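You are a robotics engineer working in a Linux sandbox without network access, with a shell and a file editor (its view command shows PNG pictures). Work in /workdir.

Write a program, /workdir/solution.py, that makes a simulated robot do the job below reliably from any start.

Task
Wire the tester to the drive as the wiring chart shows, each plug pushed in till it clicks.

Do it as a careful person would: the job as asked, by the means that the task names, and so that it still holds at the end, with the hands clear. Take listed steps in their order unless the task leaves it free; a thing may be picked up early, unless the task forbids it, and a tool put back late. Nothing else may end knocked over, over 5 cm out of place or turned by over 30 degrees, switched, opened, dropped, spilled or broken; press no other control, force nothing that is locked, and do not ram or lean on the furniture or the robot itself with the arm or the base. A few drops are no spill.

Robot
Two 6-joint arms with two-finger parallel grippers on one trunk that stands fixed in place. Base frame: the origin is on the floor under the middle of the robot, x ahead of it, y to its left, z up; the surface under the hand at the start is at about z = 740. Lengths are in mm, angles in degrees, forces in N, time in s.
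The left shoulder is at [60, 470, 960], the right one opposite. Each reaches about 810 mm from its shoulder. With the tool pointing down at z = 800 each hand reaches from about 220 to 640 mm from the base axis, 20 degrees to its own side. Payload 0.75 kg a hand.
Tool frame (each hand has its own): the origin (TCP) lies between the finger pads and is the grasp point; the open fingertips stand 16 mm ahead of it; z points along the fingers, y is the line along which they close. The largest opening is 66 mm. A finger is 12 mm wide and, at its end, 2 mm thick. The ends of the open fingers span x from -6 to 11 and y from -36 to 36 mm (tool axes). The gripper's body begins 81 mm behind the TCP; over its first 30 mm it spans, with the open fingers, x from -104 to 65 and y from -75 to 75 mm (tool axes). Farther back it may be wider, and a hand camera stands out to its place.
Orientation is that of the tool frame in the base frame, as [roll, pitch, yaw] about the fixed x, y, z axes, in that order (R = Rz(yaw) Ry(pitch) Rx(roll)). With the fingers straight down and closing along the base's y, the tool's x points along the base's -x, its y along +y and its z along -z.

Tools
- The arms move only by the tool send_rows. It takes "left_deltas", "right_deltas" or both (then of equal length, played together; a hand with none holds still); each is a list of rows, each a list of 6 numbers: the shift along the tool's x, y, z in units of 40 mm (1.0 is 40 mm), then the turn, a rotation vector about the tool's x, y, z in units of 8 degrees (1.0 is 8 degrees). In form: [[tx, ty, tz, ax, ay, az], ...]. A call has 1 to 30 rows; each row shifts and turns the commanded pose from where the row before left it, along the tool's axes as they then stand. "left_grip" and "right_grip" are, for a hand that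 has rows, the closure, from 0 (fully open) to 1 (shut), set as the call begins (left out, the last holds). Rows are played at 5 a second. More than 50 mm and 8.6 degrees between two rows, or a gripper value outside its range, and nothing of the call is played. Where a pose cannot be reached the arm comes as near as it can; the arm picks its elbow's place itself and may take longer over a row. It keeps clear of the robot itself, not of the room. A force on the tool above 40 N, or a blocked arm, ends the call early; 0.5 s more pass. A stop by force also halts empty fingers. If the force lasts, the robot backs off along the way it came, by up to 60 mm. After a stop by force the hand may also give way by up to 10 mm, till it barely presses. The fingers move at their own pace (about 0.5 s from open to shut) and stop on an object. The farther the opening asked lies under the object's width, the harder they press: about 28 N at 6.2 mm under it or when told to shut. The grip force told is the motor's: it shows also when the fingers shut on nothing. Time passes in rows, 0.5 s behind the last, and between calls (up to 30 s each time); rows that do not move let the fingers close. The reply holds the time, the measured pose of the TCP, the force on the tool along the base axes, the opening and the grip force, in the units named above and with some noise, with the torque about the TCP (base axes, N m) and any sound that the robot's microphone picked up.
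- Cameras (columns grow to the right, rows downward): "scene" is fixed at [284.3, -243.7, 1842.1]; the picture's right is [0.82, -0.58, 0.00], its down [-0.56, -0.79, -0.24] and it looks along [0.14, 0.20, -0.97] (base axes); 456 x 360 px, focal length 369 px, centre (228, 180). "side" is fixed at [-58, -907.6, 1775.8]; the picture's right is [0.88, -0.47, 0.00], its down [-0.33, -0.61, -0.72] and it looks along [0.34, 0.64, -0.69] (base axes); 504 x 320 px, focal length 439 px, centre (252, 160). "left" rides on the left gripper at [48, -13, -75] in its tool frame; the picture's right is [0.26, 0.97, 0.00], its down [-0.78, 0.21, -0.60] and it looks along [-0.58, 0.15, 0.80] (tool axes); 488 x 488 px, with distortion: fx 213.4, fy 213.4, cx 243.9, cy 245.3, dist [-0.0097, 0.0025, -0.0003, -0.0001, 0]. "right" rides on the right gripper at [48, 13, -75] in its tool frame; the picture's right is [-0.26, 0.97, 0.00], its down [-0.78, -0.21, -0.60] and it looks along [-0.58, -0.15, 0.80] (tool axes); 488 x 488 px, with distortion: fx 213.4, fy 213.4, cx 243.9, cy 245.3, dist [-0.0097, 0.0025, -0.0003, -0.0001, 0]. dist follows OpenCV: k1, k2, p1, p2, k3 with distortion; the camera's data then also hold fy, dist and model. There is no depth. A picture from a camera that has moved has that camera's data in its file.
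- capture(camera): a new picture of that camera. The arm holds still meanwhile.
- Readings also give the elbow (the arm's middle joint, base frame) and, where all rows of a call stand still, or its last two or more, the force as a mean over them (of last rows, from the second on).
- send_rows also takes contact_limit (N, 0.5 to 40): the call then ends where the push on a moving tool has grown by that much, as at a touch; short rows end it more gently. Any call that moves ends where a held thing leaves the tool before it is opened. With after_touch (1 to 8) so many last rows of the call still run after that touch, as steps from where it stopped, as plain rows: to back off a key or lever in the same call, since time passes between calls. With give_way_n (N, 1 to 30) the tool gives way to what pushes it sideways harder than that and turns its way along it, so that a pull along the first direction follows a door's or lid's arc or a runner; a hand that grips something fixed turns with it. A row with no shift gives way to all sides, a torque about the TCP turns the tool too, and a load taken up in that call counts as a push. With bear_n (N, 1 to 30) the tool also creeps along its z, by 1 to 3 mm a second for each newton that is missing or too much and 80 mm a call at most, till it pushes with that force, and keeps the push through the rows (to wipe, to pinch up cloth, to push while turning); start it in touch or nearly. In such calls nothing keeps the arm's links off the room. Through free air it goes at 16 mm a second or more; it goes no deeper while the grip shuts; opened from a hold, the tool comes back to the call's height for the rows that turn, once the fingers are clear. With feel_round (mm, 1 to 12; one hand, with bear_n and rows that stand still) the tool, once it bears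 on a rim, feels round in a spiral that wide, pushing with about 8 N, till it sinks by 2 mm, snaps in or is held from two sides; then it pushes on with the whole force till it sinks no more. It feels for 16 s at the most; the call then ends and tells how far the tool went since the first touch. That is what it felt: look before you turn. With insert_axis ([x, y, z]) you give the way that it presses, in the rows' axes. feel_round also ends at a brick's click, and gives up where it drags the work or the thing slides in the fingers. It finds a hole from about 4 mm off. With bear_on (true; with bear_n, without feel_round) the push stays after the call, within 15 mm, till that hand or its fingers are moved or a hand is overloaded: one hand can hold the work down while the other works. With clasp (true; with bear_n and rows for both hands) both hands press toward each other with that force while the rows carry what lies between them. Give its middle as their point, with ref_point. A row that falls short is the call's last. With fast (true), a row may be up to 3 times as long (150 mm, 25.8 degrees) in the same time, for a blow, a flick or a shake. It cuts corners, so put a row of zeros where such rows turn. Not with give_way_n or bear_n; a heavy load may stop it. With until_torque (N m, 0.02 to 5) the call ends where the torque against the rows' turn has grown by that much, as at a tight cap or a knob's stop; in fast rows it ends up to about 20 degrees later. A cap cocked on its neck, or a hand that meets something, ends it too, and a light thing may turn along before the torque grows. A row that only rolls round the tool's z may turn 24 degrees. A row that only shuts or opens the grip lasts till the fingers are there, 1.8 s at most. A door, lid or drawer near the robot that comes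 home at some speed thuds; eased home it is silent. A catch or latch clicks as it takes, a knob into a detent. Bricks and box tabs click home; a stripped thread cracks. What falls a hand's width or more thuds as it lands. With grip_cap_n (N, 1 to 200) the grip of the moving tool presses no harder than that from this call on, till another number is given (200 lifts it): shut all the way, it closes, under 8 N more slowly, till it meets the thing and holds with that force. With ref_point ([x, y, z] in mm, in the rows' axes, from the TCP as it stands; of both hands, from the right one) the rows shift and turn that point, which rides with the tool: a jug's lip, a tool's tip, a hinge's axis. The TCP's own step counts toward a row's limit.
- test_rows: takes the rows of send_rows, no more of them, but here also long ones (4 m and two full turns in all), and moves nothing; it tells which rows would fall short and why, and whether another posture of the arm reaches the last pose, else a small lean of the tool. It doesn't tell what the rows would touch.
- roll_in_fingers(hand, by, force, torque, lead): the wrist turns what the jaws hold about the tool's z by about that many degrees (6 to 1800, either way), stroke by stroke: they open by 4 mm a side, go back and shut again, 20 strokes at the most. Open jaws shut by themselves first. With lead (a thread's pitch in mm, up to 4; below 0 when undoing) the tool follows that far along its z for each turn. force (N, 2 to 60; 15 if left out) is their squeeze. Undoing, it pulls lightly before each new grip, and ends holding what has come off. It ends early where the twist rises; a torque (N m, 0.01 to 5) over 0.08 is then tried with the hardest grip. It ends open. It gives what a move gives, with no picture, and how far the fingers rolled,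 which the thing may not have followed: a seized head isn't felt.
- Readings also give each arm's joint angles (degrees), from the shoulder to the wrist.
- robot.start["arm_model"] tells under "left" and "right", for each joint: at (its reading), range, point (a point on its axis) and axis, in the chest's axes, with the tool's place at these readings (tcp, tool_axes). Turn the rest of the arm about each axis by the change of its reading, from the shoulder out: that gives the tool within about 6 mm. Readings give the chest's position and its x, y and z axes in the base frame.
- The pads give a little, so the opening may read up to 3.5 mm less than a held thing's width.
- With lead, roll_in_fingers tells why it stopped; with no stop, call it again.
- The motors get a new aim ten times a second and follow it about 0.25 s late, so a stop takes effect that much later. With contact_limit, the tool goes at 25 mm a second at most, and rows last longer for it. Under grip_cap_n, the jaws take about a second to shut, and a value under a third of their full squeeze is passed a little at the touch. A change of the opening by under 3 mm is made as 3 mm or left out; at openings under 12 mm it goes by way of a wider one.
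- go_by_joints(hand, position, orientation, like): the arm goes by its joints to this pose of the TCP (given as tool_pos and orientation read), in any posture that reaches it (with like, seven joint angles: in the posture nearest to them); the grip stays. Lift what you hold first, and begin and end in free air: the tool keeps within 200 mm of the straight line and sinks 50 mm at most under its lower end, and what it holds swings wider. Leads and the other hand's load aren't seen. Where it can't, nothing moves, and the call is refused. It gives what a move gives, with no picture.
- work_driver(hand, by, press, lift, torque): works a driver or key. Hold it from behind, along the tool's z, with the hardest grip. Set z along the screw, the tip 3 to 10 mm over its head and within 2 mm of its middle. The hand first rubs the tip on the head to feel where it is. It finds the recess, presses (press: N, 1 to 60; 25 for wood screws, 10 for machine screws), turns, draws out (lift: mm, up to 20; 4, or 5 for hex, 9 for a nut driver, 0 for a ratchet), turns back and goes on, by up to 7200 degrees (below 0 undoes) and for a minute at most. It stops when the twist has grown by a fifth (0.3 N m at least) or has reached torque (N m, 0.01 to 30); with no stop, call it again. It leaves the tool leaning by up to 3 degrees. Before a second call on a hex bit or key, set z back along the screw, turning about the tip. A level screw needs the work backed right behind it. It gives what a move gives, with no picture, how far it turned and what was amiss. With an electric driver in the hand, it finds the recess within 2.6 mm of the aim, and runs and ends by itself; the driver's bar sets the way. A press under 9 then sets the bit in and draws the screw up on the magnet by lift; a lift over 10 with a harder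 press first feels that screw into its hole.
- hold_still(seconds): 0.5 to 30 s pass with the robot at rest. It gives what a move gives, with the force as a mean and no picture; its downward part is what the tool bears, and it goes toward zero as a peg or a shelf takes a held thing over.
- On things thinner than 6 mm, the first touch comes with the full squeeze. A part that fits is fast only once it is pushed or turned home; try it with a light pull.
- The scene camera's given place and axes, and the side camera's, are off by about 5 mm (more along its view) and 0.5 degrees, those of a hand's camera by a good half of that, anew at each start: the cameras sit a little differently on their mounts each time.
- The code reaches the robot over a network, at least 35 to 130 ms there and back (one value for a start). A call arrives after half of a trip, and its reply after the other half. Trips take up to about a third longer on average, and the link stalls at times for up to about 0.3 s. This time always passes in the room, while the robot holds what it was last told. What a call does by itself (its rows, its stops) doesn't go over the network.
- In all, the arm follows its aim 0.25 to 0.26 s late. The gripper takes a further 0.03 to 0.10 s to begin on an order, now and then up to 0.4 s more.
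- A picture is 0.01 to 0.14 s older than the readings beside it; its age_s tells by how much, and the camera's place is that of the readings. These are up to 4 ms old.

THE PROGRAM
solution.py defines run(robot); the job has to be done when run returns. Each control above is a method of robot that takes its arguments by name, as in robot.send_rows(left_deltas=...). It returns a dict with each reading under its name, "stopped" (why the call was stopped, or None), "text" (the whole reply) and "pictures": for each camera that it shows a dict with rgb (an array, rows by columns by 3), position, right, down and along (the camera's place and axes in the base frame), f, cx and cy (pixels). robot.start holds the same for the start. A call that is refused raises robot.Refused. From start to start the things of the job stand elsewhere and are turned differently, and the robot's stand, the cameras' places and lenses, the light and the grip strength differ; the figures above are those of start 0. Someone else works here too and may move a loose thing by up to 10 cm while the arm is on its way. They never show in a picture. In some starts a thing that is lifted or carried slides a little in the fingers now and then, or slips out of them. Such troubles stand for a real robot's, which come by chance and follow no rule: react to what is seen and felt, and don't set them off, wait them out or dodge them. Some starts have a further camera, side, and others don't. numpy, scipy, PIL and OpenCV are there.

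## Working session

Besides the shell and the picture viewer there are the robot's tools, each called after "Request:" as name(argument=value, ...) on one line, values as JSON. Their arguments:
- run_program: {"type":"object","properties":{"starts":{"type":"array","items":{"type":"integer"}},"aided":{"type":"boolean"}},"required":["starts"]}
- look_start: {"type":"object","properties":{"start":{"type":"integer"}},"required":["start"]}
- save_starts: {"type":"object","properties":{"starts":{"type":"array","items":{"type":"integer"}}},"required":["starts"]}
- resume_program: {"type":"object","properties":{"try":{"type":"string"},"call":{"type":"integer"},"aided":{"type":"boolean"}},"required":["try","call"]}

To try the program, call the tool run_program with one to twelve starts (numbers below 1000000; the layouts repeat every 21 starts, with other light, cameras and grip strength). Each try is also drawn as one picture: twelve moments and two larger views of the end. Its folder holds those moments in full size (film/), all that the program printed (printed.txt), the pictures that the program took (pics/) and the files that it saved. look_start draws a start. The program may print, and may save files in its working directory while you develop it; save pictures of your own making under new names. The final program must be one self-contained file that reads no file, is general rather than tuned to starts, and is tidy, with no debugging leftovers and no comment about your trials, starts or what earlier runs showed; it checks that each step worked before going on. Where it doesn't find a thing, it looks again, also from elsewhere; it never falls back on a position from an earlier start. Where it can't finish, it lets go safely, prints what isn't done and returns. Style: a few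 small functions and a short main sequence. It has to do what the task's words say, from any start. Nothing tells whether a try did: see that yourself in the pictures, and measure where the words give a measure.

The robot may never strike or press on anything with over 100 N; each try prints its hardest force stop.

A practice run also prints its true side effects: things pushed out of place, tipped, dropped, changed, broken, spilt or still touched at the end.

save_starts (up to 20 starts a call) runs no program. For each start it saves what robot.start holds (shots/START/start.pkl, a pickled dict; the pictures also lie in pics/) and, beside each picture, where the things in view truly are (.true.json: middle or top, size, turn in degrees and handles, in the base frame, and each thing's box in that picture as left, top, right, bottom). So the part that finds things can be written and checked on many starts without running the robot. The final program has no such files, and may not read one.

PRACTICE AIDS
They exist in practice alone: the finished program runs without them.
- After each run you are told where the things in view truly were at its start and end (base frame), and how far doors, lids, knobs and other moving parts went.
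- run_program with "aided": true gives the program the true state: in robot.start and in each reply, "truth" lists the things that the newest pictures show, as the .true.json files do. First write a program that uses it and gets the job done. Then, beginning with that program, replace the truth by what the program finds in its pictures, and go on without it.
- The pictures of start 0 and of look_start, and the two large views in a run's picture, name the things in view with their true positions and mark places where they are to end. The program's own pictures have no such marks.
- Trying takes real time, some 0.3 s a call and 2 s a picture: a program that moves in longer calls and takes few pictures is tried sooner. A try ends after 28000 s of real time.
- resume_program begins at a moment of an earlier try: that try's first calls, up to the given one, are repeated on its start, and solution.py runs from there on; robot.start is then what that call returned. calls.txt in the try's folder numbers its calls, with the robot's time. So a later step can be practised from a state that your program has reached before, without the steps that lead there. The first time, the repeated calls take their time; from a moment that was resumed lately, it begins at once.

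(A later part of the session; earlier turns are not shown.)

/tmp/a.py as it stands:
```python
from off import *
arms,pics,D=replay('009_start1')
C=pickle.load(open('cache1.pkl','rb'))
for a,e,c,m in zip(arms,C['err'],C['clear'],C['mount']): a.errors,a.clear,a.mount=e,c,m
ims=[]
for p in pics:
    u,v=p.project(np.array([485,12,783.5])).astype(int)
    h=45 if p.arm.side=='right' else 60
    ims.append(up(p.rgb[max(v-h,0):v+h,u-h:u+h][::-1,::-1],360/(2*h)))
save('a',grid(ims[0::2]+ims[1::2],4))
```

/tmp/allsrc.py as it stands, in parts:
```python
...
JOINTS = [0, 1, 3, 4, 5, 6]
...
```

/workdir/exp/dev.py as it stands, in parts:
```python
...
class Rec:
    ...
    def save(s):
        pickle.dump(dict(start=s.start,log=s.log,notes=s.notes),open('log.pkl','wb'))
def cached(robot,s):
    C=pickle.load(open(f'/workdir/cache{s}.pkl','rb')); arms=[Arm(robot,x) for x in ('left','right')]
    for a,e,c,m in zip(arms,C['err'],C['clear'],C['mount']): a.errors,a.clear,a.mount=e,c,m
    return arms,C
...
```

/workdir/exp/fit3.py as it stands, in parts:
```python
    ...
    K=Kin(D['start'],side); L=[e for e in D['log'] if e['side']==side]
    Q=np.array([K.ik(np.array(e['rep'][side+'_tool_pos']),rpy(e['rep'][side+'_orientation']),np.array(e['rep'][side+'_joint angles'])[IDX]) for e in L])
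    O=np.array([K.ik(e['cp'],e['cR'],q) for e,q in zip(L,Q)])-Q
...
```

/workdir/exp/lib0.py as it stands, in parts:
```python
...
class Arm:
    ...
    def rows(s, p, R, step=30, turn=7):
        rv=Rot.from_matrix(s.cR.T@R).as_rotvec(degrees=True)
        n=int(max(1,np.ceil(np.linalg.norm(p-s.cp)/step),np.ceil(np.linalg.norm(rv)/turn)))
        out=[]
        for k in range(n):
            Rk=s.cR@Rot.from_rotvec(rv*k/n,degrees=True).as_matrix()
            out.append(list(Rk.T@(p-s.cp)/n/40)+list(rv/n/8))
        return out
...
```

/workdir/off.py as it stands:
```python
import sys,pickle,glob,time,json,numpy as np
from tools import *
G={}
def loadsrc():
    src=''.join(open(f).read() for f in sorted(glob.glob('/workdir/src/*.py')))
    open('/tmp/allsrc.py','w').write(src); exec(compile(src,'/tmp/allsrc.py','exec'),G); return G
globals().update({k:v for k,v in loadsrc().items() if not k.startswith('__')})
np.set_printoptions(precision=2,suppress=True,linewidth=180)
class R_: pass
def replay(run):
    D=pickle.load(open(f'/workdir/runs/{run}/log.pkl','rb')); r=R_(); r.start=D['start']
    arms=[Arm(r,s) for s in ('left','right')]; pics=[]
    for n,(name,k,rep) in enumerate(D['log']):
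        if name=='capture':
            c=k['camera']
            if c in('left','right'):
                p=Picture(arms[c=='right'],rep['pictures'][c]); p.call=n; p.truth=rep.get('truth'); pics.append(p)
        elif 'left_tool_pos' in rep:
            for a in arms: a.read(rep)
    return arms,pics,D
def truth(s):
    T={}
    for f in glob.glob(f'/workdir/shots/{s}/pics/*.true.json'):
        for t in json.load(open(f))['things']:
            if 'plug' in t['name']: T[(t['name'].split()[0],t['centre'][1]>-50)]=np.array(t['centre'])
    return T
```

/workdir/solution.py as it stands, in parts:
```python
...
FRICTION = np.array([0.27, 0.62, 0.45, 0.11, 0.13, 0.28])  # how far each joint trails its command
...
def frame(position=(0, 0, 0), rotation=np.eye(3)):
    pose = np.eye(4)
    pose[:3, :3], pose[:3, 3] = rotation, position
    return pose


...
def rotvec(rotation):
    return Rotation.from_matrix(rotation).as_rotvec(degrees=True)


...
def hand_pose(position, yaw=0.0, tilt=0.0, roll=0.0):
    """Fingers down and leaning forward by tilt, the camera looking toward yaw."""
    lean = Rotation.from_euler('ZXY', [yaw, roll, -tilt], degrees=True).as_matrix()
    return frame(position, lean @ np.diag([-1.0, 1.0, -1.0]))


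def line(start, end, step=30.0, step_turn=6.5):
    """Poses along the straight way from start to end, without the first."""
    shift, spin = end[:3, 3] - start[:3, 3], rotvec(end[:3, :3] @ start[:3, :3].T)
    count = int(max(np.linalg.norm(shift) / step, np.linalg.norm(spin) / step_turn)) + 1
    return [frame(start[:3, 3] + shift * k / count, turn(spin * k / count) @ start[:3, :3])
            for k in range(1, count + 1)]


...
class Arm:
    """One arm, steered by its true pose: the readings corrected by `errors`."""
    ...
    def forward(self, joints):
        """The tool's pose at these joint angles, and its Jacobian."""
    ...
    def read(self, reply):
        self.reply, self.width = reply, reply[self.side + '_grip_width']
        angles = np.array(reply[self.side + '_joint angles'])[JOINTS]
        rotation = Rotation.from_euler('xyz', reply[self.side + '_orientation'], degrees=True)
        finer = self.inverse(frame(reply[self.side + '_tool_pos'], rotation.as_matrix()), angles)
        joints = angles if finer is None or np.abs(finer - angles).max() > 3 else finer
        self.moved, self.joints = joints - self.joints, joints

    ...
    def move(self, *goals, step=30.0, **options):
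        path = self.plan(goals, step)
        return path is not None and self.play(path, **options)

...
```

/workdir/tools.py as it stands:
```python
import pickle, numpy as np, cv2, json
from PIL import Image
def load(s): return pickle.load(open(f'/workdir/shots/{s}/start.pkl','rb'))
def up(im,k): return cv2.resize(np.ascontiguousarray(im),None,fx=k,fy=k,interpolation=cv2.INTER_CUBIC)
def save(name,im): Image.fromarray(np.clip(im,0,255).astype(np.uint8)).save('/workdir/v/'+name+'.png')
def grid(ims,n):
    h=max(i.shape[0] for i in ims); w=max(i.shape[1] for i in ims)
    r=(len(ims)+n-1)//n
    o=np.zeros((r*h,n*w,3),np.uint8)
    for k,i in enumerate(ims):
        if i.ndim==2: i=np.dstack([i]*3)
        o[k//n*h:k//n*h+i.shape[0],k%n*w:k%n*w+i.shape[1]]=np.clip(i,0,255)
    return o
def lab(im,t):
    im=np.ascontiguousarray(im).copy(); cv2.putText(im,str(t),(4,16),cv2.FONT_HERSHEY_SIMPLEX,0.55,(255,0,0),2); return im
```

View /workdir/v/a.png

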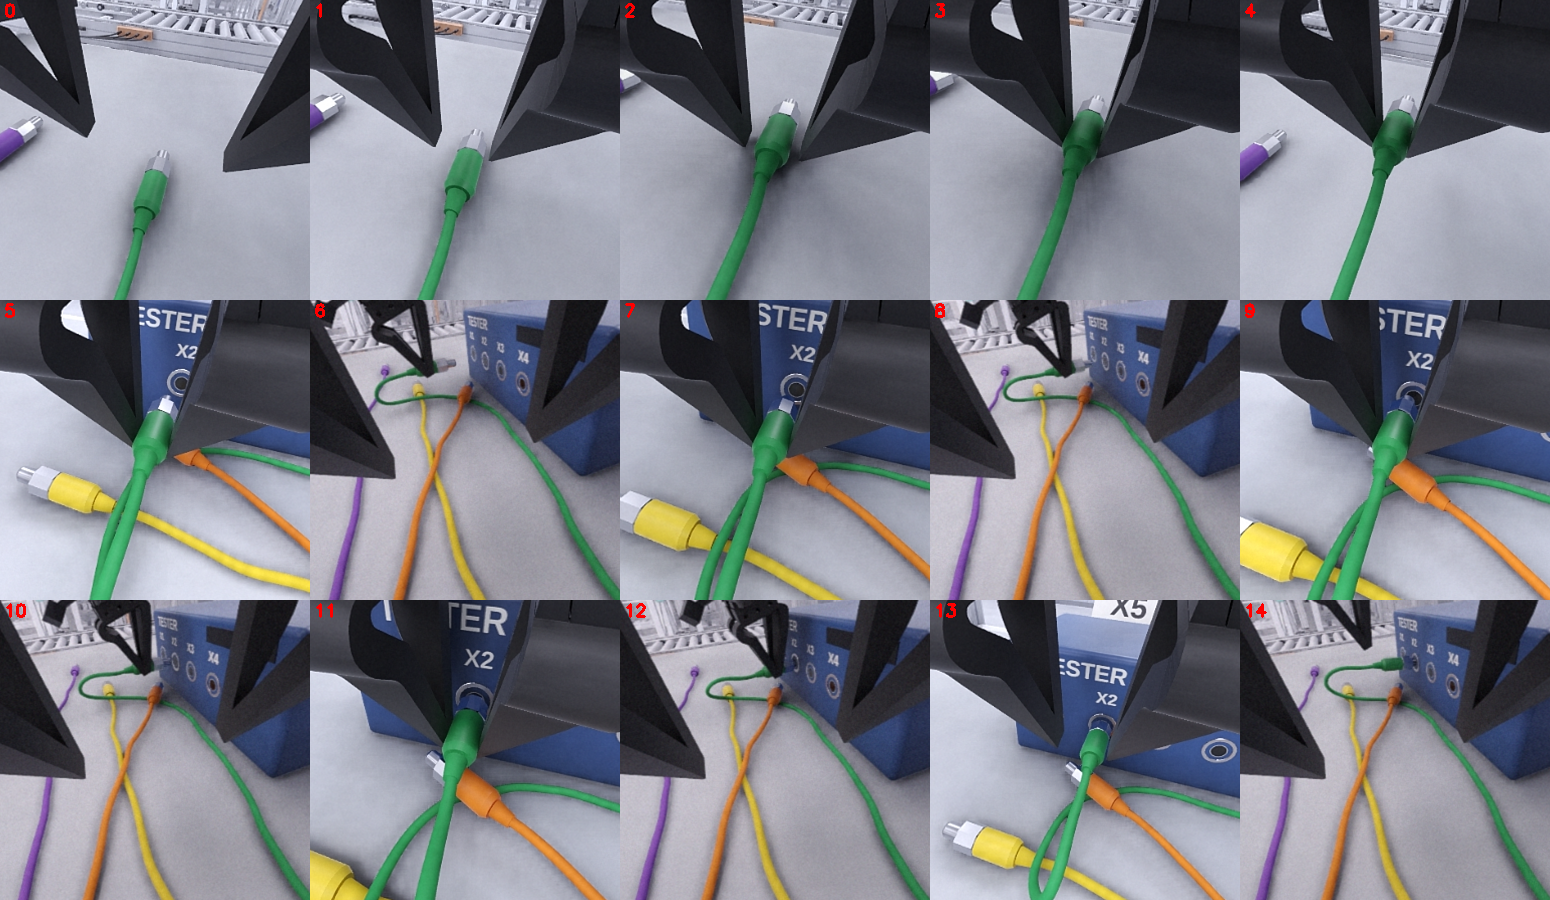

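```bash
cd /workdir; echo $PYTHONPATH; cat > py <<'EOF'
#!/bin/bash
cd /workdir; PYTHONPATH=/workdir:$PYTHONPATH exec python3 "$@"
EOF
chmod +x py; ./py /tmp/a.py
```

```text
(no output)
```

View /workdir/v/a.png

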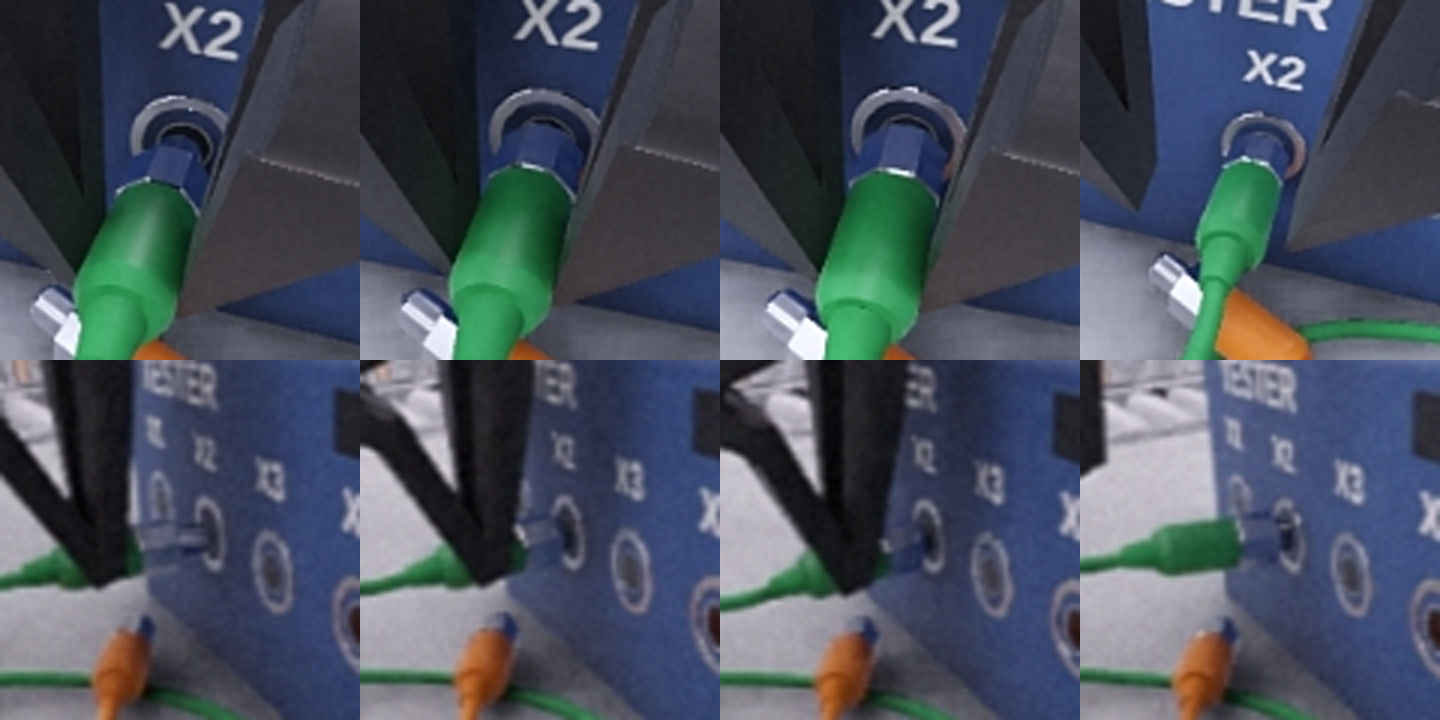

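```bash
cd /workdir; cat > exp/e7.py <<'EOF'
def run(robot):
    robot=Rec(robot)
    arms=[Arm(robot,x) for x in ('left','right')]
    rng=np.random.default_rng(0)
    for a in arms: a.move(hand_pose((300,a.sign*400,1000)))
    for a,p in zip(arms,[(430,60,900),(430,-330,900)]):
        a.move(hand_pose(p,0,20),rest=3)
        q0=a.joints.copy(); last=a.forward(q0+a.trail*FRICTION)[0]
        for k in range(70):
            d=rng.uniform(-1,1,6)*FRICTION*(0.7 if k<40 else 3)
            T=a.forward(q0+d)[0]; ch=np.linalg.inv(last)@T; last=T
            a.read(robot.send_rows(**{a.side+'_deltas':[np.r_[ch[:3,3]/40,rotvec(ch[:3,:3])/8].tolist()]+[[0.0]*6]*8}))
            r=a.reply
            robot.notes.append((a.side,q0+d,a.joints.copy(),r[a.side+'_mean force'],r[a.side+'_ft_force'],r[a.side+'_ft_torque']))
        a.trail=np.zeros(6)
        a.move(hand_pose((300,a.sign*400,1000)))
    robot.save()
EOF
cat src/*.py exp/dev.py exp/e7.py > solution.py
```

```text
(no output)
```

Request:
run_program(starts=[1,5], aided=true)

```text
start 1: the program ran to its end; ended at 350 s after 146 calls; force stops 0; side effects: none; picture: runs/010_start1/film.png
truly, at the start (base frame, mm): black lead middle [225.0, -228.0, 743.0]; black plug middle [208.0, 79.0, 747.0], turned -176.0 degrees; black plug middle [242.0, -535.0, 747.0], turned -176.0 degrees; purple lead middle [339.0, -109.0, 743.0]; purple plug middle [366.0, 197.0, 747.0], turned 177.0 degrees; purple plug middle [316.0, -416.0, 747.0], turned -5.0 degrees; orange lead middle [373.0, -279.0, 744.0]; orange plug middle [470.0, 3.0, 752.0], turned 136.0 degrees; orange plug middle [355.0, -584.0, 747.0], turned 0.0 degrees; yellow lead middle [402.0, -249.0, 743.0]; yellow plug middle [410.0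, 59.0, 747.0], turned 179.0 degrees; yellow plug middle [394.0, -556.0, 747.0], turned -2.0 degrees; green lead middle [471.0, -114.0, 743.0]; green plug middle [471.0, 193.0, 747.0], turned -179.0 degrees; green plug middle [471.0, -422.0, 747.0], turned -1.0 degrees
truly, at the end (base frame, mm): black lead middle [225.0, -228.0, 743.0]; black plug middle [208.0, 79.0, 747.0], turned -176.0 degrees; black plug middle [242.0, -535.0, 747.0], turned -176.0 degrees; purple lead middle [339.0, -109.0, 743.0]; purple plug middle [366.0, 197.0, 747.0], turned 177.0 degrees; purple plug middle [316.0, -416.0, 747.0], turned -5.0 degrees; orange lead middle [373.0, -279.0, 744.0]; orange plug middle [470.0, 3.0, 752.0], turned 136.0 degrees; orange plug middle [355.0, -584.0, 747.0], turned 0.0 degrees; yellow lead middle [402.0, -249.0, 743.0]; yellow plug middle [410.0, 59.0, 747.0], turned 179.0 degrees; yellow plug middle [394.0, -556.0, 747.0], turned -2.0 degrees; green lead middle [471.0, -114.0, 743.0]; green plug middle [471.0, 193.0, 747.0], turned -179.0 degrees; green plug middle [471.0, -422.0, 747.0], turned -1.0 degrees

start 5: the program ran to its end; ended at 350 s after 146 calls; force stops 0; side effects: none; picture: runs/010_start5/film.png
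truly, at the start (base frame, mm): black lead middle [298.0, -12.0, 743.0]; black plug middle [281.0, 295.0, 747.0], turned -176.0 degrees; black plug middle [316.0, -319.0, 747.0], turned -176.0 degrees; purple lead middle [371.0, -59.0, 744.0]; purple plug middle [413.0, 238.0, 747.0], turned -168.0 degrees; purple plug middle [347.0, -362.0, 747.0], turned -1.0 degrees; orange lead middle [369.0, -187.0, 743.0]; orange plug middle [385.0, 113.0, 748.0], turned 171.0 degrees; orange plug middle [360.0, -491.0, 747.0], turned -3.0 degrees; yellow lead middle [396.0, -36.0, 744.0]; yellow plug middle [363.0, 267.0, 747.0], turned -176.0 degrees; yellow plug middle [423.0, -341.0, 747.0], turned 6.0 degrees; green lead middle [522.0, -114.0, 743.0]; green plug middle [533.0, 194.0, 747.0], turned 178.0 degrees; green plug middle [511.0, -421.0, 747.0], turned -3.0 degrees
truly, at the end (base frame, mm): black lead middle [298.0, -12.0, 743.0]; black plug middle [281.0, 295.0, 747.0], turned -176.0 degrees; black plug middle [316.0, -319.0, 747.0], turned -176.0 degrees; purple lead middle [371.0, -59.0, 744.0]; purple plug middle [413.0, 238.0, 747.0], turned -168.0 degrees; purple plug middle [347.0, -362.0, 747.0], turned -1.0 degrees; orange lead middle [369.0, -187.0, 743.0]; orange plug middle [385.0, 113.0, 748.0], turned 171.0 degrees; orange plug middle [360.0, -491.0, 747.0], turned -3.0 degrees; yellow lead middle [396.0, -36.0, 744.0]; yellow plug middle [363.0, 267.0, 747.0], turned -176.0 degrees; yellow plug middle [423.0, -341.0, 747.0], turned 6.0 degrees; green lead middle [522.0, -114.0, 743.0]; green plug middle [533.0, 194.0, 747.0], turned 178.0 degrees; green plug middle [511.0, -421.0, 747.0], turned -3.0 degrees
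```

```bash
cd /workdir; cat > /tmp/a.py <<'EOF'
from off import *
for run in ('010_start1','010_start5'):
    arms,pics,D=replay(run)
    for a in arms:
        N=[n for n in D['notes'] if n[0]==a.side]
        qc=np.array([n[1] for n in N]); q=np.array([n[2] for n in N])
        tau=[]
        for n in N:
            J=a.forward(n[2])[1].copy(); J[:3]*=180/np.pi/1000
            tau.append(J.T@np.r_[n[3],n[5]])
        tau=np.array(tau); d=qc-q
        print(run,a.side,'q std small',q[:40].std(0))
        for sl in (slice(0,40),slice(40,70)):
          K=[];B=[];E=[]
          for j in range(6):
            A=np.c_[d[sl,j],np.ones(len(d[sl]))]; k=np.linalg.lstsq(A,-tau[sl,j],rcond=None)[0]; K.append(k[0]);B.append(k[1]);E.append((A@k+tau[sl,j]).std())
          print(' K',np.array(K),'b',np.array(B),'res',np.array(E))
        dq=np.diff(q,axis=0)[40:]; dd=d[41:]; tt=-tau[41:]
        for j in range(6):
            p=dq[:,j]>0.15; m=dq[:,j]<-0.15
            print('  j',j,'lead +',dd[p,j].mean().round(2),dd[p,j].std().round(2),'-',dd[m,j].mean().round(2),dd[m,j].std().round(2),'tau',tt[p,j].mean().round(2),tt[m,j].mean().round(2))
EOF
./py /tmp/a.py 2>&1 | grep -v -i warn
```

```text
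010_start1 left q std small [0.03 0.04 0.16 0.11 0.18 0.13]
 K [0.93 1.12 3.   0.34 3.32 0.21] b [ 0.15 -0.18 -0.34 -0.1   0.03  0.14] res [0.25 0.61 1.18 0.12 0.62 0.06]
 K [0.65 1.19 3.53 0.05 1.33 0.24] b [ 0.05 -0.11 -1.25 -0.07  0.17  0.11] res [0.41 1.06 1.4  0.18 1.38 0.06]
  j 0 lead + 0.14 0.1 - -0.33 0.1 tau 0.25 0.02
  j 1 lead + 0.49 0.16 - -1.13 0.18 tau 0.53 -1.41
  j 2 lead + 0.68 0.22 - -0.03 0.31 tau 1.81 -1.88
  j 3 lead + 0.31 0.11 - 0.29 0.06 tau -0.07 -0.14
  j 4 lead + -0.2 0.16 - -0.18 0.11 tau -0.82 0.51
  j 5 lead + -0.29 0.25 - -0.73 0.14 tau 0.07 -0.09
010_start1 right q std small [0.07 0.15 0.09 0.23 0.14 0.22]
 K [ 0.46  0.77  4.3   0.2   2.36 -0.03] b [ 0.14 -0.5   1.62 -0.02  0.23 -0.02] res [0.2  0.37 0.58 0.09 0.34 0.05]
 K [ 0.87  1.29  3.49  0.29 -1.22  0.12] b [ 0.23 -0.94  1.5  -0.07 -0.03  0.02] res [0.22 0.83 0.9  0.15 0.94 0.08]
  j 0 lead + -0.04 0.11 - -0.61 0.1 tau 0.26 -0.38
  j 1 lead + 1.09 0.12 - 0.02 0.11 tau 0.62 -1.06
  j 2 lead + 0.01 0.27 - -0.96 0.14 tau 1.72 -2.13
  j 3 lead + 0.07 0.08 - 0.32 0.16 tau -0.06 -0.07
  j 4 lead + -0.15 0.26 - -0.03 0.19 tau 0.03 0.15
  j 5 lead + -0.15 0.28 - -0.3 0.13 tau 0.06 -0.08
010_start5 left q std small [0.05 0.13 0.16 0.12 0.24 0.12]
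 K [ 1.01  1.61  3.06 -0.17  2.7   0.09] b [ 0.25  0.15 -2.3  -0.01  0.19  0.02] res [0.31 0.82 1.49 0.12 0.76 0.04]
 K [0.9  1.05 3.11 0.36 0.53 0.16] b [ 0.16  0.16 -2.96 -0.05  0.11  0.  ] res [0.42 1.14 1.73 0.19 1.55 0.06]
  j 0 lead + 0.17 0.1 - -0.48 0.1 tau 0.39 -0.21
  j 1 lead + 0.18 0.23 - -1.28 0.2 tau 0.63 -1.09
  j 2 lead + 1.31 0.4 - 0.49 0.26 tau 1.84 -2.81
  j 3 lead + 0.07 0.11 - -0.03 0.15 tau -0.09 -0.07
  j 4 lead + -0.37 0.27 - -0.12 0.18 tau -0.29 0.86
  j 5 lead + -0.0 0.18 - -0.26 0.12 tau 0.04 -0.08
010_start5 right q std small [0.03 0.12 0.09 0.18 0.15 0.22]
 K [0.97 1.1  3.74 0.33 1.05 0.08] b [-0.05 -0.56  0.66 -0.02  0.3   0.02] res [0.15 0.35 0.73 0.08 0.48 0.07]
 K [ 0.73  1.32  4.41  0.13 -0.44  0.16] b [-0.03 -0.81  0.68 -0.04 -0.14  0.04] res [0.22 0.79 0.73 0.16 0.95 0.07]
  j 0 lead + 0.24 0.11 - -0.17 0.15 tau 0.25 -0.25
  j 1 lead + 0.94 0.12 - -0.17 0.13 tau 0.64 -0.9
  j 2 lead + 0.14 0.17 - -0.65 0.12 tau 1.68 -2.28
  j 3 lead + 0.03 0.17 - 0.22 0.17 tau 0.0 -0.04
  j 4 lead + -0.3 0.2 - -0.08 0.17 tau -0.27 -0.32
  j 5 lead + -0.27 0.28 - -0.41 0.36 tau 0.05 -0.08
```

```bash
cd /workdir; cat > /tmp/a.py <<'EOF'
from off import *
for run in ('010_start1','010_start5'):
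    arms,pics,D=replay(run)
    for a in arms:
        N=[n for n in D['notes'] if n[0]==a.side]
        qc=np.array([n[1] for n in N]); q=np.array([n[2] for n in N]); W=np.array([np.r_[n[3],np.array(n[5])*10] for n in N])
        d=qc-q
        J=a.forward(q.mean(0))[1].copy(); J[:3]*=180/np.pi/1000
        A=np.c_[d,np.ones(len(d))]; k=np.linalg.lstsq(A,-W,rcond=None)[0]
        print(run,a.side,q.mean(0),'res',(A@k+W).std(0))
        Ji=np.linalg.inv(J).T*np.array([1,1,1,10,10,10])[:,None]; Jp=np.linalg.pinv(J[:3]).T
        for j in range(6): print('  ',j,k[j],'| J^-T',Ji[:,j],'| pinv',Jp[:,j])
        break
    print(np.c_[d,W][38:52])
EOF
./py /tmp/a.py 2>&1 | grep -v -i warn
```

```text
010_start1 left [ 53.82  36.09  70.85 -18.43  63.26  60.27] res [1.64 2.13 0.41 0.71 0.62 0.48]
   0 [-0.68 -1.47 -0.06 -0.69 -0.35  0.1 ] | J^-T [-1.58 -1.15 -0.    2.17 -2.97  0.72] | pinv [-1.38 -0.94  0.05]
   1 [ 3.82 -5.28 -2.94 -0.02  0.28  0.21] | J^-T [ 2.14 -2.93 -1.1   5.55  3.29  2.05] | pinv [ 1.04 -1.09 -1.83]
   2 [-5.76  8.02 -2.89  0.22  0.07 -0.42] | J^-T [-3.82  5.22 -1.51 -9.76 -8.2  -3.65] | pinv [-1.52  1.69 -0.05]
   3 [-5.89  6.23 -0.97 -0.2   0.02  2.54] | J^-T [ 0.53 -0.17  0.42 -4.87 11.06 -1.52] | pinv [-0.57 -0.13 -0.05]
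   4 [-11.9   16.34  -2.45  -0.78  -0.83   0.03] | J^-T [ 1.11 -2.52  2.48 12.86  8.62  4.76] | pinv [-1.59  1.86  0.73]
   5 [-1.57  1.27 -0.05 -0.74  0.25  2.61] | J^-T [-2.2  -0.36 -0.93 -0.32 -9.34 10.32] | pinv [-0.  0.  0.]
[[ -0.05  -0.15   0.16   0.12  -0.05  -0.42  -2.04   2.5   -1.1   -0.5   -1.    -0.2 ]
 [ -0.26   0.1   -0.19   0.17   0.14  -0.43  -1.82   1.92  -0.27   0.8    0.7    0.4 ]
 [ -0.08   0.63   0.35   0.14   0.27  -0.37   0.35  -1.36   2.74   0.3    0.     0.6 ]
 [  0.29   0.22   0.13   0.22  -0.3   -0.83  -7.02   9.71  -0.03   0.2   -0.1    1.2 ]
 [  0.12  -0.29   1.05   0.2   -0.39  -0.85   3.87  -4.66   0.75  -1.4    0.2    1.  ]
 [ -0.23  -0.2    0.87   0.08  -0.19  -0.45   3.17  -5.48   1.34   0.7    0.5    1.3 ]
 [ -0.42  -1.37   0.39   0.35  -0.24  -0.77   2.11  -4.12  -3.48  -0.2    1.     0.8 ]
 [  0.2    0.1    0.37   0.39  -0.35  -0.21  -5.26   7.63   0.35   1.3    0.2   -0.9 ]
 [  0.32  -1.09   0.61   0.43  -0.03  -0.62   8.42 -11.13  -1.67   1.2    0.1    0.8 ]
 [  0.2   -0.86   0.29   0.34  -0.19  -0.66   4.53  -5.3   -2.16   0.6    1.     0.6 ]
 [ -0.29  -0.84  -0.41   0.33  -0.04  -0.73   1.99  -3.62  -3.88   0.     0.8   -0.1 ]
 [ -0.35   0.76  -0.49   0.34  -0.12  -0.08  -7.     9.52  -0.32  -0.1   -0.9   -2.  ]
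 [  0.18   0.64  -0.44   0.26  -0.1   -0.38  -6.02   9.38  -0.39   0.     0.2   -0.7 ]
 [ -0.39   0.42   0.69   0.18  -0.23  -0.81   0.32  -1.55   3.05   0.1    0.9    1.7 ]]
010_start5 left [ 53.46  36.09  70.88 -18.24  63.26  60.3 ] res [2.09 2.72 0.46 0.77 0.68 0.48]
   0 [-0.97 -1.44 -0.09  0.31 -0.25  0.17] | J^-T [-1.57 -1.16  0.    2.19 -2.96  0.71] | pinv [-1.37 -0.95  0.05]
   1 [ 3.3  -4.49 -3.09  0.08  0.04  0.04] | J^-T [ 2.16 -2.91 -1.11  5.53  3.32  2.03] | pinv [ 1.04 -1.08 -1.83]
   2 [-6.65  8.82 -3.05  0.43 -0.09  0.01] | J^-T [-3.85  5.19 -1.51 -9.72 -8.25 -3.62] | pinv [-1.53  1.68 -0.05]
   3 [-0.76 -1.1  -0.4  -0.68 -0.27  2.02] | J^-T [ 0.53 -0.17  0.41 -4.96 11.01 -1.53] | pinv [-0.57 -0.13 -0.04]
   4 [-11.01  14.82  -2.58  -0.69  -0.98  -0.11] | J^-T [ 1.14 -2.52  2.49 12.81  8.72  4.72] | pinv [-1.6   1.85  0.73]
   5 [ 1.92 -3.07  0.06 -0.66  0.03  2.06] | J^-T [-2.19 -0.38 -0.92 -0.21 -9.31 10.34] | pinv [-0.  0.  0.]
[[ -0.1   -0.42   0.73   0.25  -0.42  -0.26   1.78  -1.78   0.04   0.5    1.5   -0.1 ]
 [ -0.29  -0.22   0.51   0.26  -0.04  -0.12  -0.32   0.01   0.06   1.6    0.3   -0.3 ]
 [ -0.51   0.23   1.     0.09  -0.17  -0.21  -1.56   1.3    1.89  -0.1   -0.9   -0.3 ]
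 [  0.1    0.07  -0.12   0.17   0.07  -0.53  -5.79   8.48  -1.02   1.1    0.2    1.  ]
 [  0.14  -0.49   1.11  -0.08  -0.37  -0.36   1.6   -1.22  -0.04  -1.5    0.2    0.9 ]
 [ -0.34  -0.46   1.54   0.2   -0.25  -0.13   3.27  -4.16   1.37  -0.6   -0.1   -0.4 ]
 [ -0.58  -1.49   0.73   0.11  -0.31  -0.27   0.85  -2.49  -3.95  -1.5   -0.1    0.9 ]
 [  0.03   0.06   0.44   0.17  -0.25  -0.07  -7.28  10.68  -0.36   0.    -0.2   -1.2 ]
 [  0.14  -1.35   1.18   0.32  -0.27  -0.56   8.97 -11.23  -1.56   0.8    0.5    0.6 ]
 [  0.24  -1.13   0.91  -0.08  -0.34  -0.06   3.02  -3.52  -2.36   0.2   -0.6    0.7 ]
 [ -0.33  -1.51   0.73  -0.12  -0.5   -0.24  -0.58  -0.04  -4.78   0.7    1.2    0.3 ]
 [ -0.35  -0.02   0.62   0.08  -0.29   0.4   -8.04  10.39  -0.94  -0.4   -0.6   -1.  ]
 [  0.31  -0.16   0.7    0.07  -0.4    0.01  -6.25   9.4   -0.89  -0.6   -0.5    0.6 ]
 [ -0.3   -0.01   1.73  -0.06  -0.57  -0.36  -0.09  -0.69   2.97  -1.1    0.     0.5 ]]
```

```bash
cd /workdir; cat > /tmp/a.py <<'EOF'
from off import *
for run in ('010_start1','010_start5'):
    arms,pics,D=replay(run)
    for a in arms:
        N=[n for n in D['notes'] if n[0]==a.side][:40]
        qc=np.array([n[1] for n in N]); q=np.array([n[2] for n in N]); W=np.array([np.r_[n[3],np.array(n[5])*10] for n in N])
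        reps=[r for nm,k,r in D['log'] if a.side+'_deltas' in k and len(k[a.side+'_deltas'])==9][-70:][:40]
        ja=np.array([r[a.side+'_joint angles'] for r in reps])[:,JOINTS]
        P=np.array([np.r_[r[a.side+'_tool_pos'],np.array(r[a.side+'_orientation'])%360] for r in reps]); P[:,4]=(P[:,4]+180)%360
        d=qc-qc.mean(0)
        J=a.forward(q.mean(0))[1].copy(); J[:3]*=180/np.pi/1000
        A=np.c_[d,np.ones(len(d))]; k=np.linalg.lstsq(A,-W,rcond=None)[0]
        print(run,a.side,'res',(A@k+W).std(0),'ja std',ja.std(0),'P std',P.std(0))
        k2=np.linalg.lstsq(A,ja,rcond=None)[0]; print('  dq/dqc',np.diag(k2[:6]))
        Ji=np.linalg.inv(J).T*np.array([1,1,1,10,10,10])[:,None]; Jp=np.linalg.pinv(J[:3]).T
        for j in range(6): print('  ',j,k[j],'| J^-T',Ji[:,j],'| pinv',Jp[:,j])
EOF
./py /tmp/a.py 2>&1 | grep -v -i warn
```

```text
010_start1 left res [1.98 2.62 0.51 0.66 0.53 0.54] ja std [0.05 0.02 0.14 0.11 0.16 0.11] P std [0.46 0.76 0.85 0.18 0.11 0.09]
  dq/dqc [0.13 0.01 0.32 0.35 0.69 0.05]
   0 [-1.   -1.48  0.25 -1.59 -0.55  0.98] | J^-T [-1.58 -1.16 -0.    2.17 -2.96  0.73] | pinv [-1.38 -0.94  0.05]
   1 [ 3.41 -4.54 -2.44 -0.25 -0.13  0.11] | J^-T [ 2.14 -2.92 -1.1   5.53  3.29  2.04] | pinv [ 1.04 -1.09 -1.83]
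   2 [-6.46  8.74 -2.1   1.48  1.34  0.38] | J^-T [-3.82  5.21 -1.53 -9.73 -8.21 -3.64] | pinv [-1.52  1.69 -0.06]
   3 [-9.   11.85 -2.16  0.8   3.6   2.64] | J^-T [ 0.53 -0.17  0.42 -4.89 11.07 -1.56] | pinv [-0.57 -0.13 -0.05]
   4 [ 0.15 -1.68 -0.85  8.03  5.27  0.8 ] | J^-T [ 1.11 -2.51  2.49 12.83  8.64  4.76] | pinv [-1.59  1.86  0.72]
   5 [ 0.4  -1.41  0.36 -0.29  1.2   2.84] | J^-T [-2.2  -0.37 -0.93 -0.31 -9.33 10.35] | pinv [-0.  0.  0.]
010_start1 right res [1.42 0.7  0.58 0.32 0.68 0.58] ja std [0.07 0.14 0.1  0.22 0.15 0.21] P std [0.55 0.5  0.9  0.16 0.11 0.16]
  dq/dqc [-0.02  0.12  0.1  -0.25 -0.09  0.41]
   0 [-5.28 -0.4  -1.6   1.81 -4.44  1.51] | J^-T [-1.26  2.71  0.   -5.09 -2.36 -1.81] | pinv [-1.08  2.04  0.07]
   1 [-0.12 -0.67 -3.64  0.69 -0.62  0.56] | J^-T [ 2.58  1.2  -1.92 -2.27  3.55 -0.83] | pinv [ 1.87  0.65 -2.67]
   2 [-9.14 -5.01 -2.94 -0.11  0.71  0.1 ] | J^-T [-3.47 -1.61 -1.43  3.02 -7.5   1.12] | pinv [-2.06 -0.73  0.03]
   3 [-6.85 -2.04 -0.21  1.59 -0.13  1.13] | J^-T [ 0.81 -1.07  0.97 14.46 11.15  5.12] | pinv [-0.46  0.58  0.01]
   4 [-6.41 -5.86  3.38 -2.43  4.05  2.11] | J^-T [ 0.63  0.93  3.26 -7.   11.65 -2.57] | pinv [-1.67 -0.81  0.84]
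   5 [ 3.62  1.91  0.53  0.03  0.48 -0.21] | J^-T [ -1.95   3.33  -1.25 -12.58 -11.54 -15.07] | pinv [ 0. -0. -0.]
010_start5 left res [2.23 3.06 0.54 0.65 0.67 0.43] ja std [0.05 0.14 0.16 0.12 0.23 0.11] P std [0.42 1.   0.87 0.22 0.12 0.11]
  dq/dqc [ 0.1   0.12  0.12 -0.06  1.21  0.35]
   0 [-0.03 -2.02  1.07  3.34  1.41  1.26] | J^-T [-1.57 -1.17  0.    2.2  -2.95  0.73] | pinv [-1.37 -0.95  0.05]
   1 [-0.84  1.45 -3.67 -0.08 -0.14 -0.12] | J^-T [ 2.16 -2.91 -1.09  5.51  3.33  2.03] | pinv [ 1.05 -1.08 -1.83]
   2 [-9.12 11.88 -3.15  0.42 -0.73  0.47] | J^-T [-3.85  5.18 -1.53 -9.69 -8.27 -3.61] | pinv [-1.53  1.68 -0.06]
   3 [ 14.79 -22.26   2.93   1.88   1.45   2.81] | J^-T [ 0.53 -0.16  0.42 -4.98 11.02 -1.57] | pinv [-0.57 -0.13 -0.05]
   4 [ 2.94 -7.11 -0.33 -4.75 -3.11 -0.31] | J^-T [ 1.13 -2.5   2.5  12.79  8.74  4.72] | pinv [-1.6   1.85  0.72]
   5 [-6.16  7.2  -2.07 -2.17 -1.87  1.49] | J^-T [-2.19 -0.39 -0.92 -0.21 -9.3  10.37] | pinv [-0.  0.  0.]
010_start5 right res [1.89 0.9  0.66 0.45 0.67 0.61] ja std [0.04 0.14 0.09 0.17 0.14 0.21] P std [0.59 0.52 0.86 0.14 0.17 0.22]
  dq/dqc [0.12 0.16 0.12 0.16 0.77 0.35]
   0 [-1.06  1.5   1.22 -0.05  0.14  1.54] | J^-T [-1.26  2.73  0.   -5.14 -2.37 -1.79] | pinv [-1.07  2.06  0.08]
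   1 [ 1.34  0.28 -4.54  0.35 -1.36  0.75] | J^-T [ 2.58  1.19 -1.94 -2.27  3.58 -0.83] | pinv [ 1.87  0.64 -2.69]
   2 [-8.18 -4.99 -2.31 -0.07  0.38  2.2 ] | J^-T [-3.47 -1.6  -1.43  2.98 -7.48  1.12] | pinv [-2.06 -0.72  0.03]
   3 [-10.79  -5.35  -2.38   5.12  -6.57   2.09] | J^-T [ 0.79 -1.06  0.97 14.46 11.04  4.98] | pinv [-0.47  0.59  0.01]
   4 [-1.04 -0.46  0.31 -2.47  0.21  0.21] | J^-T [ 0.62  0.92  3.28 -6.94 11.63 -2.55] | pinv [-1.67 -0.8   0.86]
   5 [ 2.44  1.1  -0.34  2.08 -1.73 -0.25] | J^-T [ -1.93   3.34  -1.25 -12.67 -11.47 -14.95] | pinv [ 0. -0.  0.]
```

```bash
cd /workdir; cat > exp/e7.py <<'EOF'
def run(robot):
    robot=Rec(robot)
    (L,R),C=cached(robot,1)
    rng=np.random.default_rng(0)
    Kh=np.array([1.2,3.5,3,0.8,1.0,0.5])
    for a in (L,R): a.move(hand_pose((300,a.sign*400,1000)),grip=0)
    for a,p,yaw,tilt,n in ((L,(497,33,815),0,45,(1,0,0)),(L,(300,280,740),-20,10,(0,0,-1)),(R,(497,-390,822),0,45,(1,0,0)),(R,(290,-300,740),0,20,(0,0,-1))):
        n=np.array(n,float); T=hand_pose(p,yaw,tilt); T[:3,3]-=15*T[:3,2]
        off=lambda d: frame(T[:3,3]-d*n,T[:3,:3])
        print(a.move(frame(off(60)[:3,3]+[0,0,80],T[:3,:3]),off(20)),a.move(off(5)),a.move(off(0),rest=3))
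        q0=a.joints.copy(); last=a.forward(q0+a.trail*FRICTION)[0]
        P,J=a.forward(q0); J=J.copy(); J[:3]*=180/np.pi/1000; r=P[:3,2]*0.015
        for k in range(45):
            f=rng.uniform(4,20); F=f*(n+0.45*np.cross(n,rng.uniform(-1,1,3)))
            d=J.T@np.r_[F,np.cross(r,F)]/Kh
            Tc=a.forward(q0+d)[0]; rows=[]
            for pose in line(last,Tc,20,4):
                ch=np.linalg.inv(last)@pose; last=pose; rows.append(np.r_[ch[:3,3]/40,rotvec(ch[:3,:3])/8].tolist())
            a.read(robot.send_rows(**{a.side+'_deltas':rows+[[0.0]*6]*6}))
            rp=a.reply
            if rp['stopped']: print('stop',k,F); last=a.forward(a.joints)[0]; continue
            robot.notes.append((a.side,q0+d,a.joints.copy(),rp[a.side+'_mean force'],rp[a.side+'_ft_force'],rp[a.side+'_ft_torque'],F,q0))
        ch=np.linalg.inv(last)@a.forward(a.joints)[0]
        for pose in line(last,a.forward(a.joints)[0],20,4):
            ch=np.linalg.inv(last)@pose; last=pose; a.read(robot.send_rows(**{a.side+'_deltas':[np.r_[ch[:3,3]/40,rotvec(ch[:3,:3])/8].tolist()]}))
        a.trail=np.zeros(6)
        a.move(off(30),frame(off(60)[:3,3]+[0,0,100],T[:3,:3]),hand_pose((300,a.sign*400,1000)))
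    robot.save()
EOF
cat src/*.py exp/dev.py exp/e7.py > solution.py
```

```text
(no output)
```

Request:
run_program(starts=[1], aided=true)

```text
start 1: the program ran to its end; ended at 418 s after 205 calls; force stops 0; side effects: none; picture: runs/011_start1/film.png
truly, at the start (base frame, mm): black lead middle [225.0, -228.0, 743.0]; black plug middle [208.0, 79.0, 747.0], turned -176.0 degrees; black plug middle [242.0, -535.0, 747.0], turned -176.0 degrees; purple lead middle [339.0, -109.0, 743.0]; purple plug middle [366.0, 197.0, 747.0], turned 177.0 degrees; purple plug middle [316.0, -416.0, 747.0], turned -5.0 degrees; orange lead middle [373.0, -279.0, 744.0]; orange plug middle [470.0, 3.0, 752.0], turned 136.0 degrees; orange plug middle [355.0, -584.0, 747.0], turned 0.0 degrees; yellow lead middle [402.0, -249.0, 743.0]; yellow plug middle [410.0, 59.0, 747.0], turned 179.0 degrees; yellow plug middle [394.0, -556.0, 747.0], turned -2.0 degrees; green lead middle [471.0, -114.0, 743.0]; green plug middle [471.0, 193.0, 747.0], turned -179.0 degrees; green plug middle [471.0, -422.0, 747.0], turned -1.0 degrees
truly, at the end (base frame, mm): black lead middle [225.0, -228.0, 743.0]; black plug middle [208.0, 79.0, 747.0], turned -176.0 degrees; black plug middle [242.0, -535.0, 747.0], turned -176.0 degrees; purple lead middle [339.0, -109.0, 743.0]; purple plug middle [366.0, 197.0, 747.0], turned 177.0 degrees; purple plug middle [316.0, -416.0, 747.0], turned -5.0 degrees; orange lead middle [373.0, -279.0, 744.0]; orange plug middle [470.0, 3.0, 752.0], turned 136.0 degrees; orange plug middle [355.0, -584.0, 747.0], turned 0.0 degrees; yellow lead middle [402.0, -249.0, 743.0]; yellow plug middle [410.0, 59.0, 747.0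], turned 179.0 degrees; yellow plug middle [394.0, -556.0, 747.0], turned -2.0 degrees; green lead middle [471.0, -114.0, 743.0]; green plug middle [471.0, 193.0, 747.0], turned -179.0 degrees; green plug middle [471.0, -422.0, 747.0], turned -1.0 degrees
True True True
stop 0 [14.2  6.2 -5.9]
stop 3 [17.7  5.2  3.7]
stop 13 [18.   5.7 -2.7]
stop 29 [18.9  7.4  5.8]
stop 39 [19.1  7.6  6.3]
True True True
True True True
True True True
```

```bash
cd /workdir; cat > /tmp/a.py <<'EOF'
from off import *
arms,pics,D=replay('011_start1')
N=D['notes']
groups={}
for n in N: groups.setdefault((n[0],tuple(n[7].round(1))),[]).append(n)
for (side,_),g in groups.items():
    a=arms[side=='right']
    d=np.array([n[1]-n[2] for n in g]); F=-np.array([n[3] for n in g]); M=-np.array([n[5] for n in g]); Fc=np.array([n[6] for n in g]); dq=np.array([n[2]-n[7] for n in g])
    tau=[];tau2=[];tip=[]
    for n,f,m in zip(g,F,M):
        P,J=a.forward(n[2]); J=J.copy(); J[:3]*=180/np.pi/1000; r=P[:3,2]*0.015
        tau.append(J.T@np.r_[f,np.cross(r,f)]); tau2.append(J.T@np.r_[f,m]); tip.append(P[:3,3]+15*P[:3,2])
    tau=np.array(tau); tau2=np.array(tau2); tip=np.array(tip)
    print(side,g[0][7],len(g),'tip std',tip.std(0),'dq std',dq.std(0),'dq mean',dq.mean(0))
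    for T in (tau,tau2):
        out=[]
        for j in range(6):
            k=np.polyfit(T[:,j],d[:,j],1); out.append('%.2f(%.2f r%.2f)'%(1/k[0],k[1],np.corrcoef(T[:,j],d[:,j])[0,1]))
        print('   K',*out)
    print(np.c_[Fc,F,M,d,tip-tip.mean(0)][:8].round(1))
EOF
./py /tmp/a.py 2>&1 | grep -v -i warn
```

```text
left [ 57.13  47.05  73.38 -55.72  46.45  94.55] 40 tip std [0.15 0.25 0.43] dq std [0.03 0.07 0.15 0.18 0.12 0.18] dq mean [ 0.01  0.13 -0.08 -0.04 -0.03 -0.03]
   K 1.35(0.07 r0.95) 4.96(-0.16 r0.95) 6.35(-0.21 r0.75) 1.09(-0.10 r0.94) 2.49(0.03 r0.73) -0.00(-0.06 r-0.38)
   K 1.33(0.13 r0.96) 4.89(-0.15 r0.96) 6.02(-0.19 r0.77) 1.03(0.01 r0.96) 2.14(0.06 r0.81) 2.10(0.04 r0.15)
[[ 17.   -3.5   1.6  19.7  -3.9   3.2  -0.2  -0.1  -0.2  -4.9  -0.9  -1.3  -2.7  -0.5   0.2   0.3  -0.    0.4]
 [ 12.7   5.7   3.6  13.6   6.2   5.1   0.3  -0.4   0.3  -6.7  -0.8  -0.5  -2.2   1.3   0.2   0.1   0.2   0.6]
 [ 17.8   1.2  -3.2  19.6   2.6  -3.3   0.1  -0.3  -0.   -6.9   0.1  -0.4  -2.    0.4   0.1   0.1  -0.1   0.5]
 [  4.5  -0.6   0.7   7.   -4.4  -0.2   0.   -0.1   0.1  -1.5  -0.3  -0.4  -0.5  -0.1  -0.1  -0.2   0.2   0.9]
 [ 13.8  -6.    6.2  20.5 -12.9   7.3  -0.1  -0.1  -0.1  -2.9  -1.7  -1.8  -2.7  -1.2  -0.    0.1  -0.1   0.6]
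 [ 15.    1.5   2.5  22.2  -6.8   3.8   0.2  -0.1   0.2  -6.   -0.8  -0.8  -2.3   0.3   0.   -0.   -0.1   0.6]
 [  6.2   1.1   0.1   6.7   2.3   0.3   0.2  -0.1  -0.1  -2.7  -0.2  -0.1  -0.8   0.   -0.2  -0.1   0.1   0.8]
 [ 11.8   1.5   4.6   9.3   7.9   6.6   0.   -0.3  -0.1  -4.9  -1.1  -0.9  -2.    0.2  -0.2  -0.1   0.    0.7]]
left [ 40.98  17.32 138.5  -14.97  15.53  37.07] 45 tip std [0.75 0.51 0.09] dq std [0.08 0.05 0.07 0.48 0.24 0.49] dq mean [-0.19  0.14 -0.21 -0.   -0.39  0.12]
   K 1.24(-0.03 r0.98) 4.02(-0.14 r0.92) 4.34(0.34 r0.93) 1.27(-0.01 r0.35) 1.53(0.50 r0.95) -0.00(-0.10 r-0.14)
   K 1.20(-0.03 r0.98) 3.89(-0.16 r0.95) 4.32(0.36 r0.95) 1.37(0.01 r0.37) 1.59(0.56 r0.97) 3.11(-0.12 r0.04)
[[ -5.7   4.  -17.8  -5.3   3.1 -15.2   0.3   0.3  -0.    0.3   2.    2.1  -0.7   1.8   0.7  -2.3   1.6   0.2]
 [ -1.5   4.6 -15.4  -0.    3.1 -19.8   0.2   0.    0.1  -0.5   1.6   1.6  -0.7   1.3   0.6  -2.3   1.5  -0. ]
 [ -3.6  -0.9 -13.    0.3  -4.4 -20.   -0.   -0.    0.    0.9   1.2   1.2  -0.7   0.3   0.8  -2.4   1.4   0.1]
 [  5.4   4.6 -12.4   7.8   3.2 -14.8   0.2  -0.2  -0.   -1.8   0.9   0.7  -0.5   0.2  -0.2  -2.3   1.4  -0.1]
 [  1.8  -1.   -4.1   3.1  -3.5  -4.7  -0.1  -0.1   0.1   0.1   0.1   0.1   0.3   0.5  -0.2   0.9  -0.8   0.3]
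 [  1.4   2.6  -9.1   1.8   1.1  -7.    0.2   0.1  -0.   -0.5   0.7   0.8  -0.3   1.   -0.    0.2  -0.2   0. ]
 [  5.5  -1.2 -13.2   6.7  -4.5 -15.6   0.1  -0.1   0.   -0.4   0.6   0.2  -0.4  -0.2   0.    0.3  -0.4  -0.1]
 [ -3.5  -2.6 -12.   -7.8  -0.9 -11.1  -0.2  -0.1  -0.    1.3   1.    1.    0.3   0.7   0.1   0.2  -0.2   0.1]]
right [  16.55   15.54  133.67 -140.49   16.75  151.24] 45 tip std [0.12 0.11 0.14] dq std [0.09 0.03 0.08 0.7  0.18 0.58] dq mean [ 0.1   0.06  0.19 -0.8   0.61  0.9 ]
   K 1.34(0.37 r0.97) 4.77(0.05 r0.92) 3.96(-0.06 r0.94) 0.57(1.04 r0.51) 1.31(-0.86 r0.96) 0.01(-1.01 r0.08)
   K 1.35(0.34 r0.97) 4.78(0.05 r0.94) 3.99(-0.07 r0.96) 0.63(1.03 r0.49) 1.39(-0.78 r0.98) -1.14(-0.92 r-0.05)
[[17.1  3.8 -0.4 23.6  4.1 -0.4 -0.1 -0.4  0.   0.1 -0.7 -2.3 -0.2  1.8 -0.6  0.2  0.1 -0.4]
 [ 5.2  1.4  0.4 11.6  2.8 -2.8 -0.1 -0.3 -0.   0.1 -0.3 -0.9  0.3  0.3 -0.9 -0.1  0.1 -0.2]
 [19.6  1.9 -0.8 23.9  1.5  2.2 -0.1 -0.5 -0.  -0.9 -0.7 -2.7 -0.4  1.9 -0.2  0.   0.2 -0.2]
 [ 7.7 -1.6  1.  10.1 -2.4  4.8 -0.   0.1  0.1 -1.3 -0.5 -1.2 -0.3  0.8 -0.2 -0.2  0.1 -0.1]
 [ 5.3  0.4  0.1  6.4 -0.1  2.5 -0.1 -0.2 -0.  -0.5 -0.3 -0.9 -0.3  0.2 -0.4 -0.2  0.1 -0.1]
 [ 4.6  1.4  1.9  7.3  0.3  2.6  0.  -0.2  0.  -0.  -0.5 -1.  -0.2  0.2 -0.4 -0.2  0.2 -0.1]
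 [17.6  0.5 -1.7 20.2 -0.1  4.  -0.  -0.1  0.  -1.2 -0.5 -2.3  0.   1.7 -0.6 -0.1  0.1 -0.1]
 [17.2 -4.   5.2 20.3 -6.   5.8 -0.2 -0.9 -0.3 -2.7 -1.3 -2.8  1.2  2.9 -1.7 -0.   0.1 -0.2]]
right [ 48.11  16.02 146.81 -81.43  14.58 125.14] 45 tip std [0.13 0.09 0.07] dq std [0.1  0.04 0.09 0.82 0.14 0.82] dq mean [-0.24 -0.04 -0.01  0.28 -0.28 -0.48]
   K 1.50(0.25 r0.95) 3.82(0.11 r0.85) 4.15(0.69 r0.94) 0.62(0.07 r0.43) 1.31(0.32 r0.97) 0.00(0.56 r0.12)
   K 1.50(0.26 r0.95) 3.65(0.10 r0.87) 4.21(0.72 r0.95) 0.70(0.08 r0.37) 1.46(0.19 r0.98) 0.44(0.44 r0.17)
[[  0.1   3.  -17.9   4.1   7.2 -19.4   0.2   0.    0.1   0.8   1.3   0.6  -1.1  -1.    1.7  -0.1  -0.    0. ]
 [ -3.1   4.9 -15.6  -1.6   9.1 -16.7   0.2  -0.   -0.    1.6   1.2   0.6  -1.   -1.6   1.4  -0.1   0.    0. ]
 [ -0.6  -4.7 -13.1  -1.2  -4.5  -7.9  -0.3  -0.   -0.   -0.5   1.4   1.3  -0.7   0.4   1.1  -0.2  -0.2   0.1]
 [  1.2   2.2  -8.9   5.    6.6 -12.4  -0.   -0.2  -0.1   0.3   0.6   0.2  -1.2  -0.5   1.2  -0.1  -0.    0. ]
 [  2.8   3.7 -17.8   6.3   7.6 -18.6   0.2   0.    0.    0.4   1.2   0.2  -0.9  -0.9   1.1  -0.1  -0.    0. ]
 [ -4.2  -5.  -14.1   2.4  -0.6 -22.   -0.1  -0.1   0.   -0.1   1.6   1.8  -0.6  -0.    1.5  -0.1  -0.2  -0.1]
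 [  0.2   2.3  -6.    5.9   4.9 -14.4   0.3  -0.    0.    0.6   0.4  -0.1   0.4  -0.3   0.2  -0.    0.    0.1]
 [ -1.9   7.3 -16.9   4.1  12.2 -25.5   0.6   0.1   0.1   1.9   1.2   0.    1.   -1.8  -0.3  -0.1   0.1  -0. ]]
```

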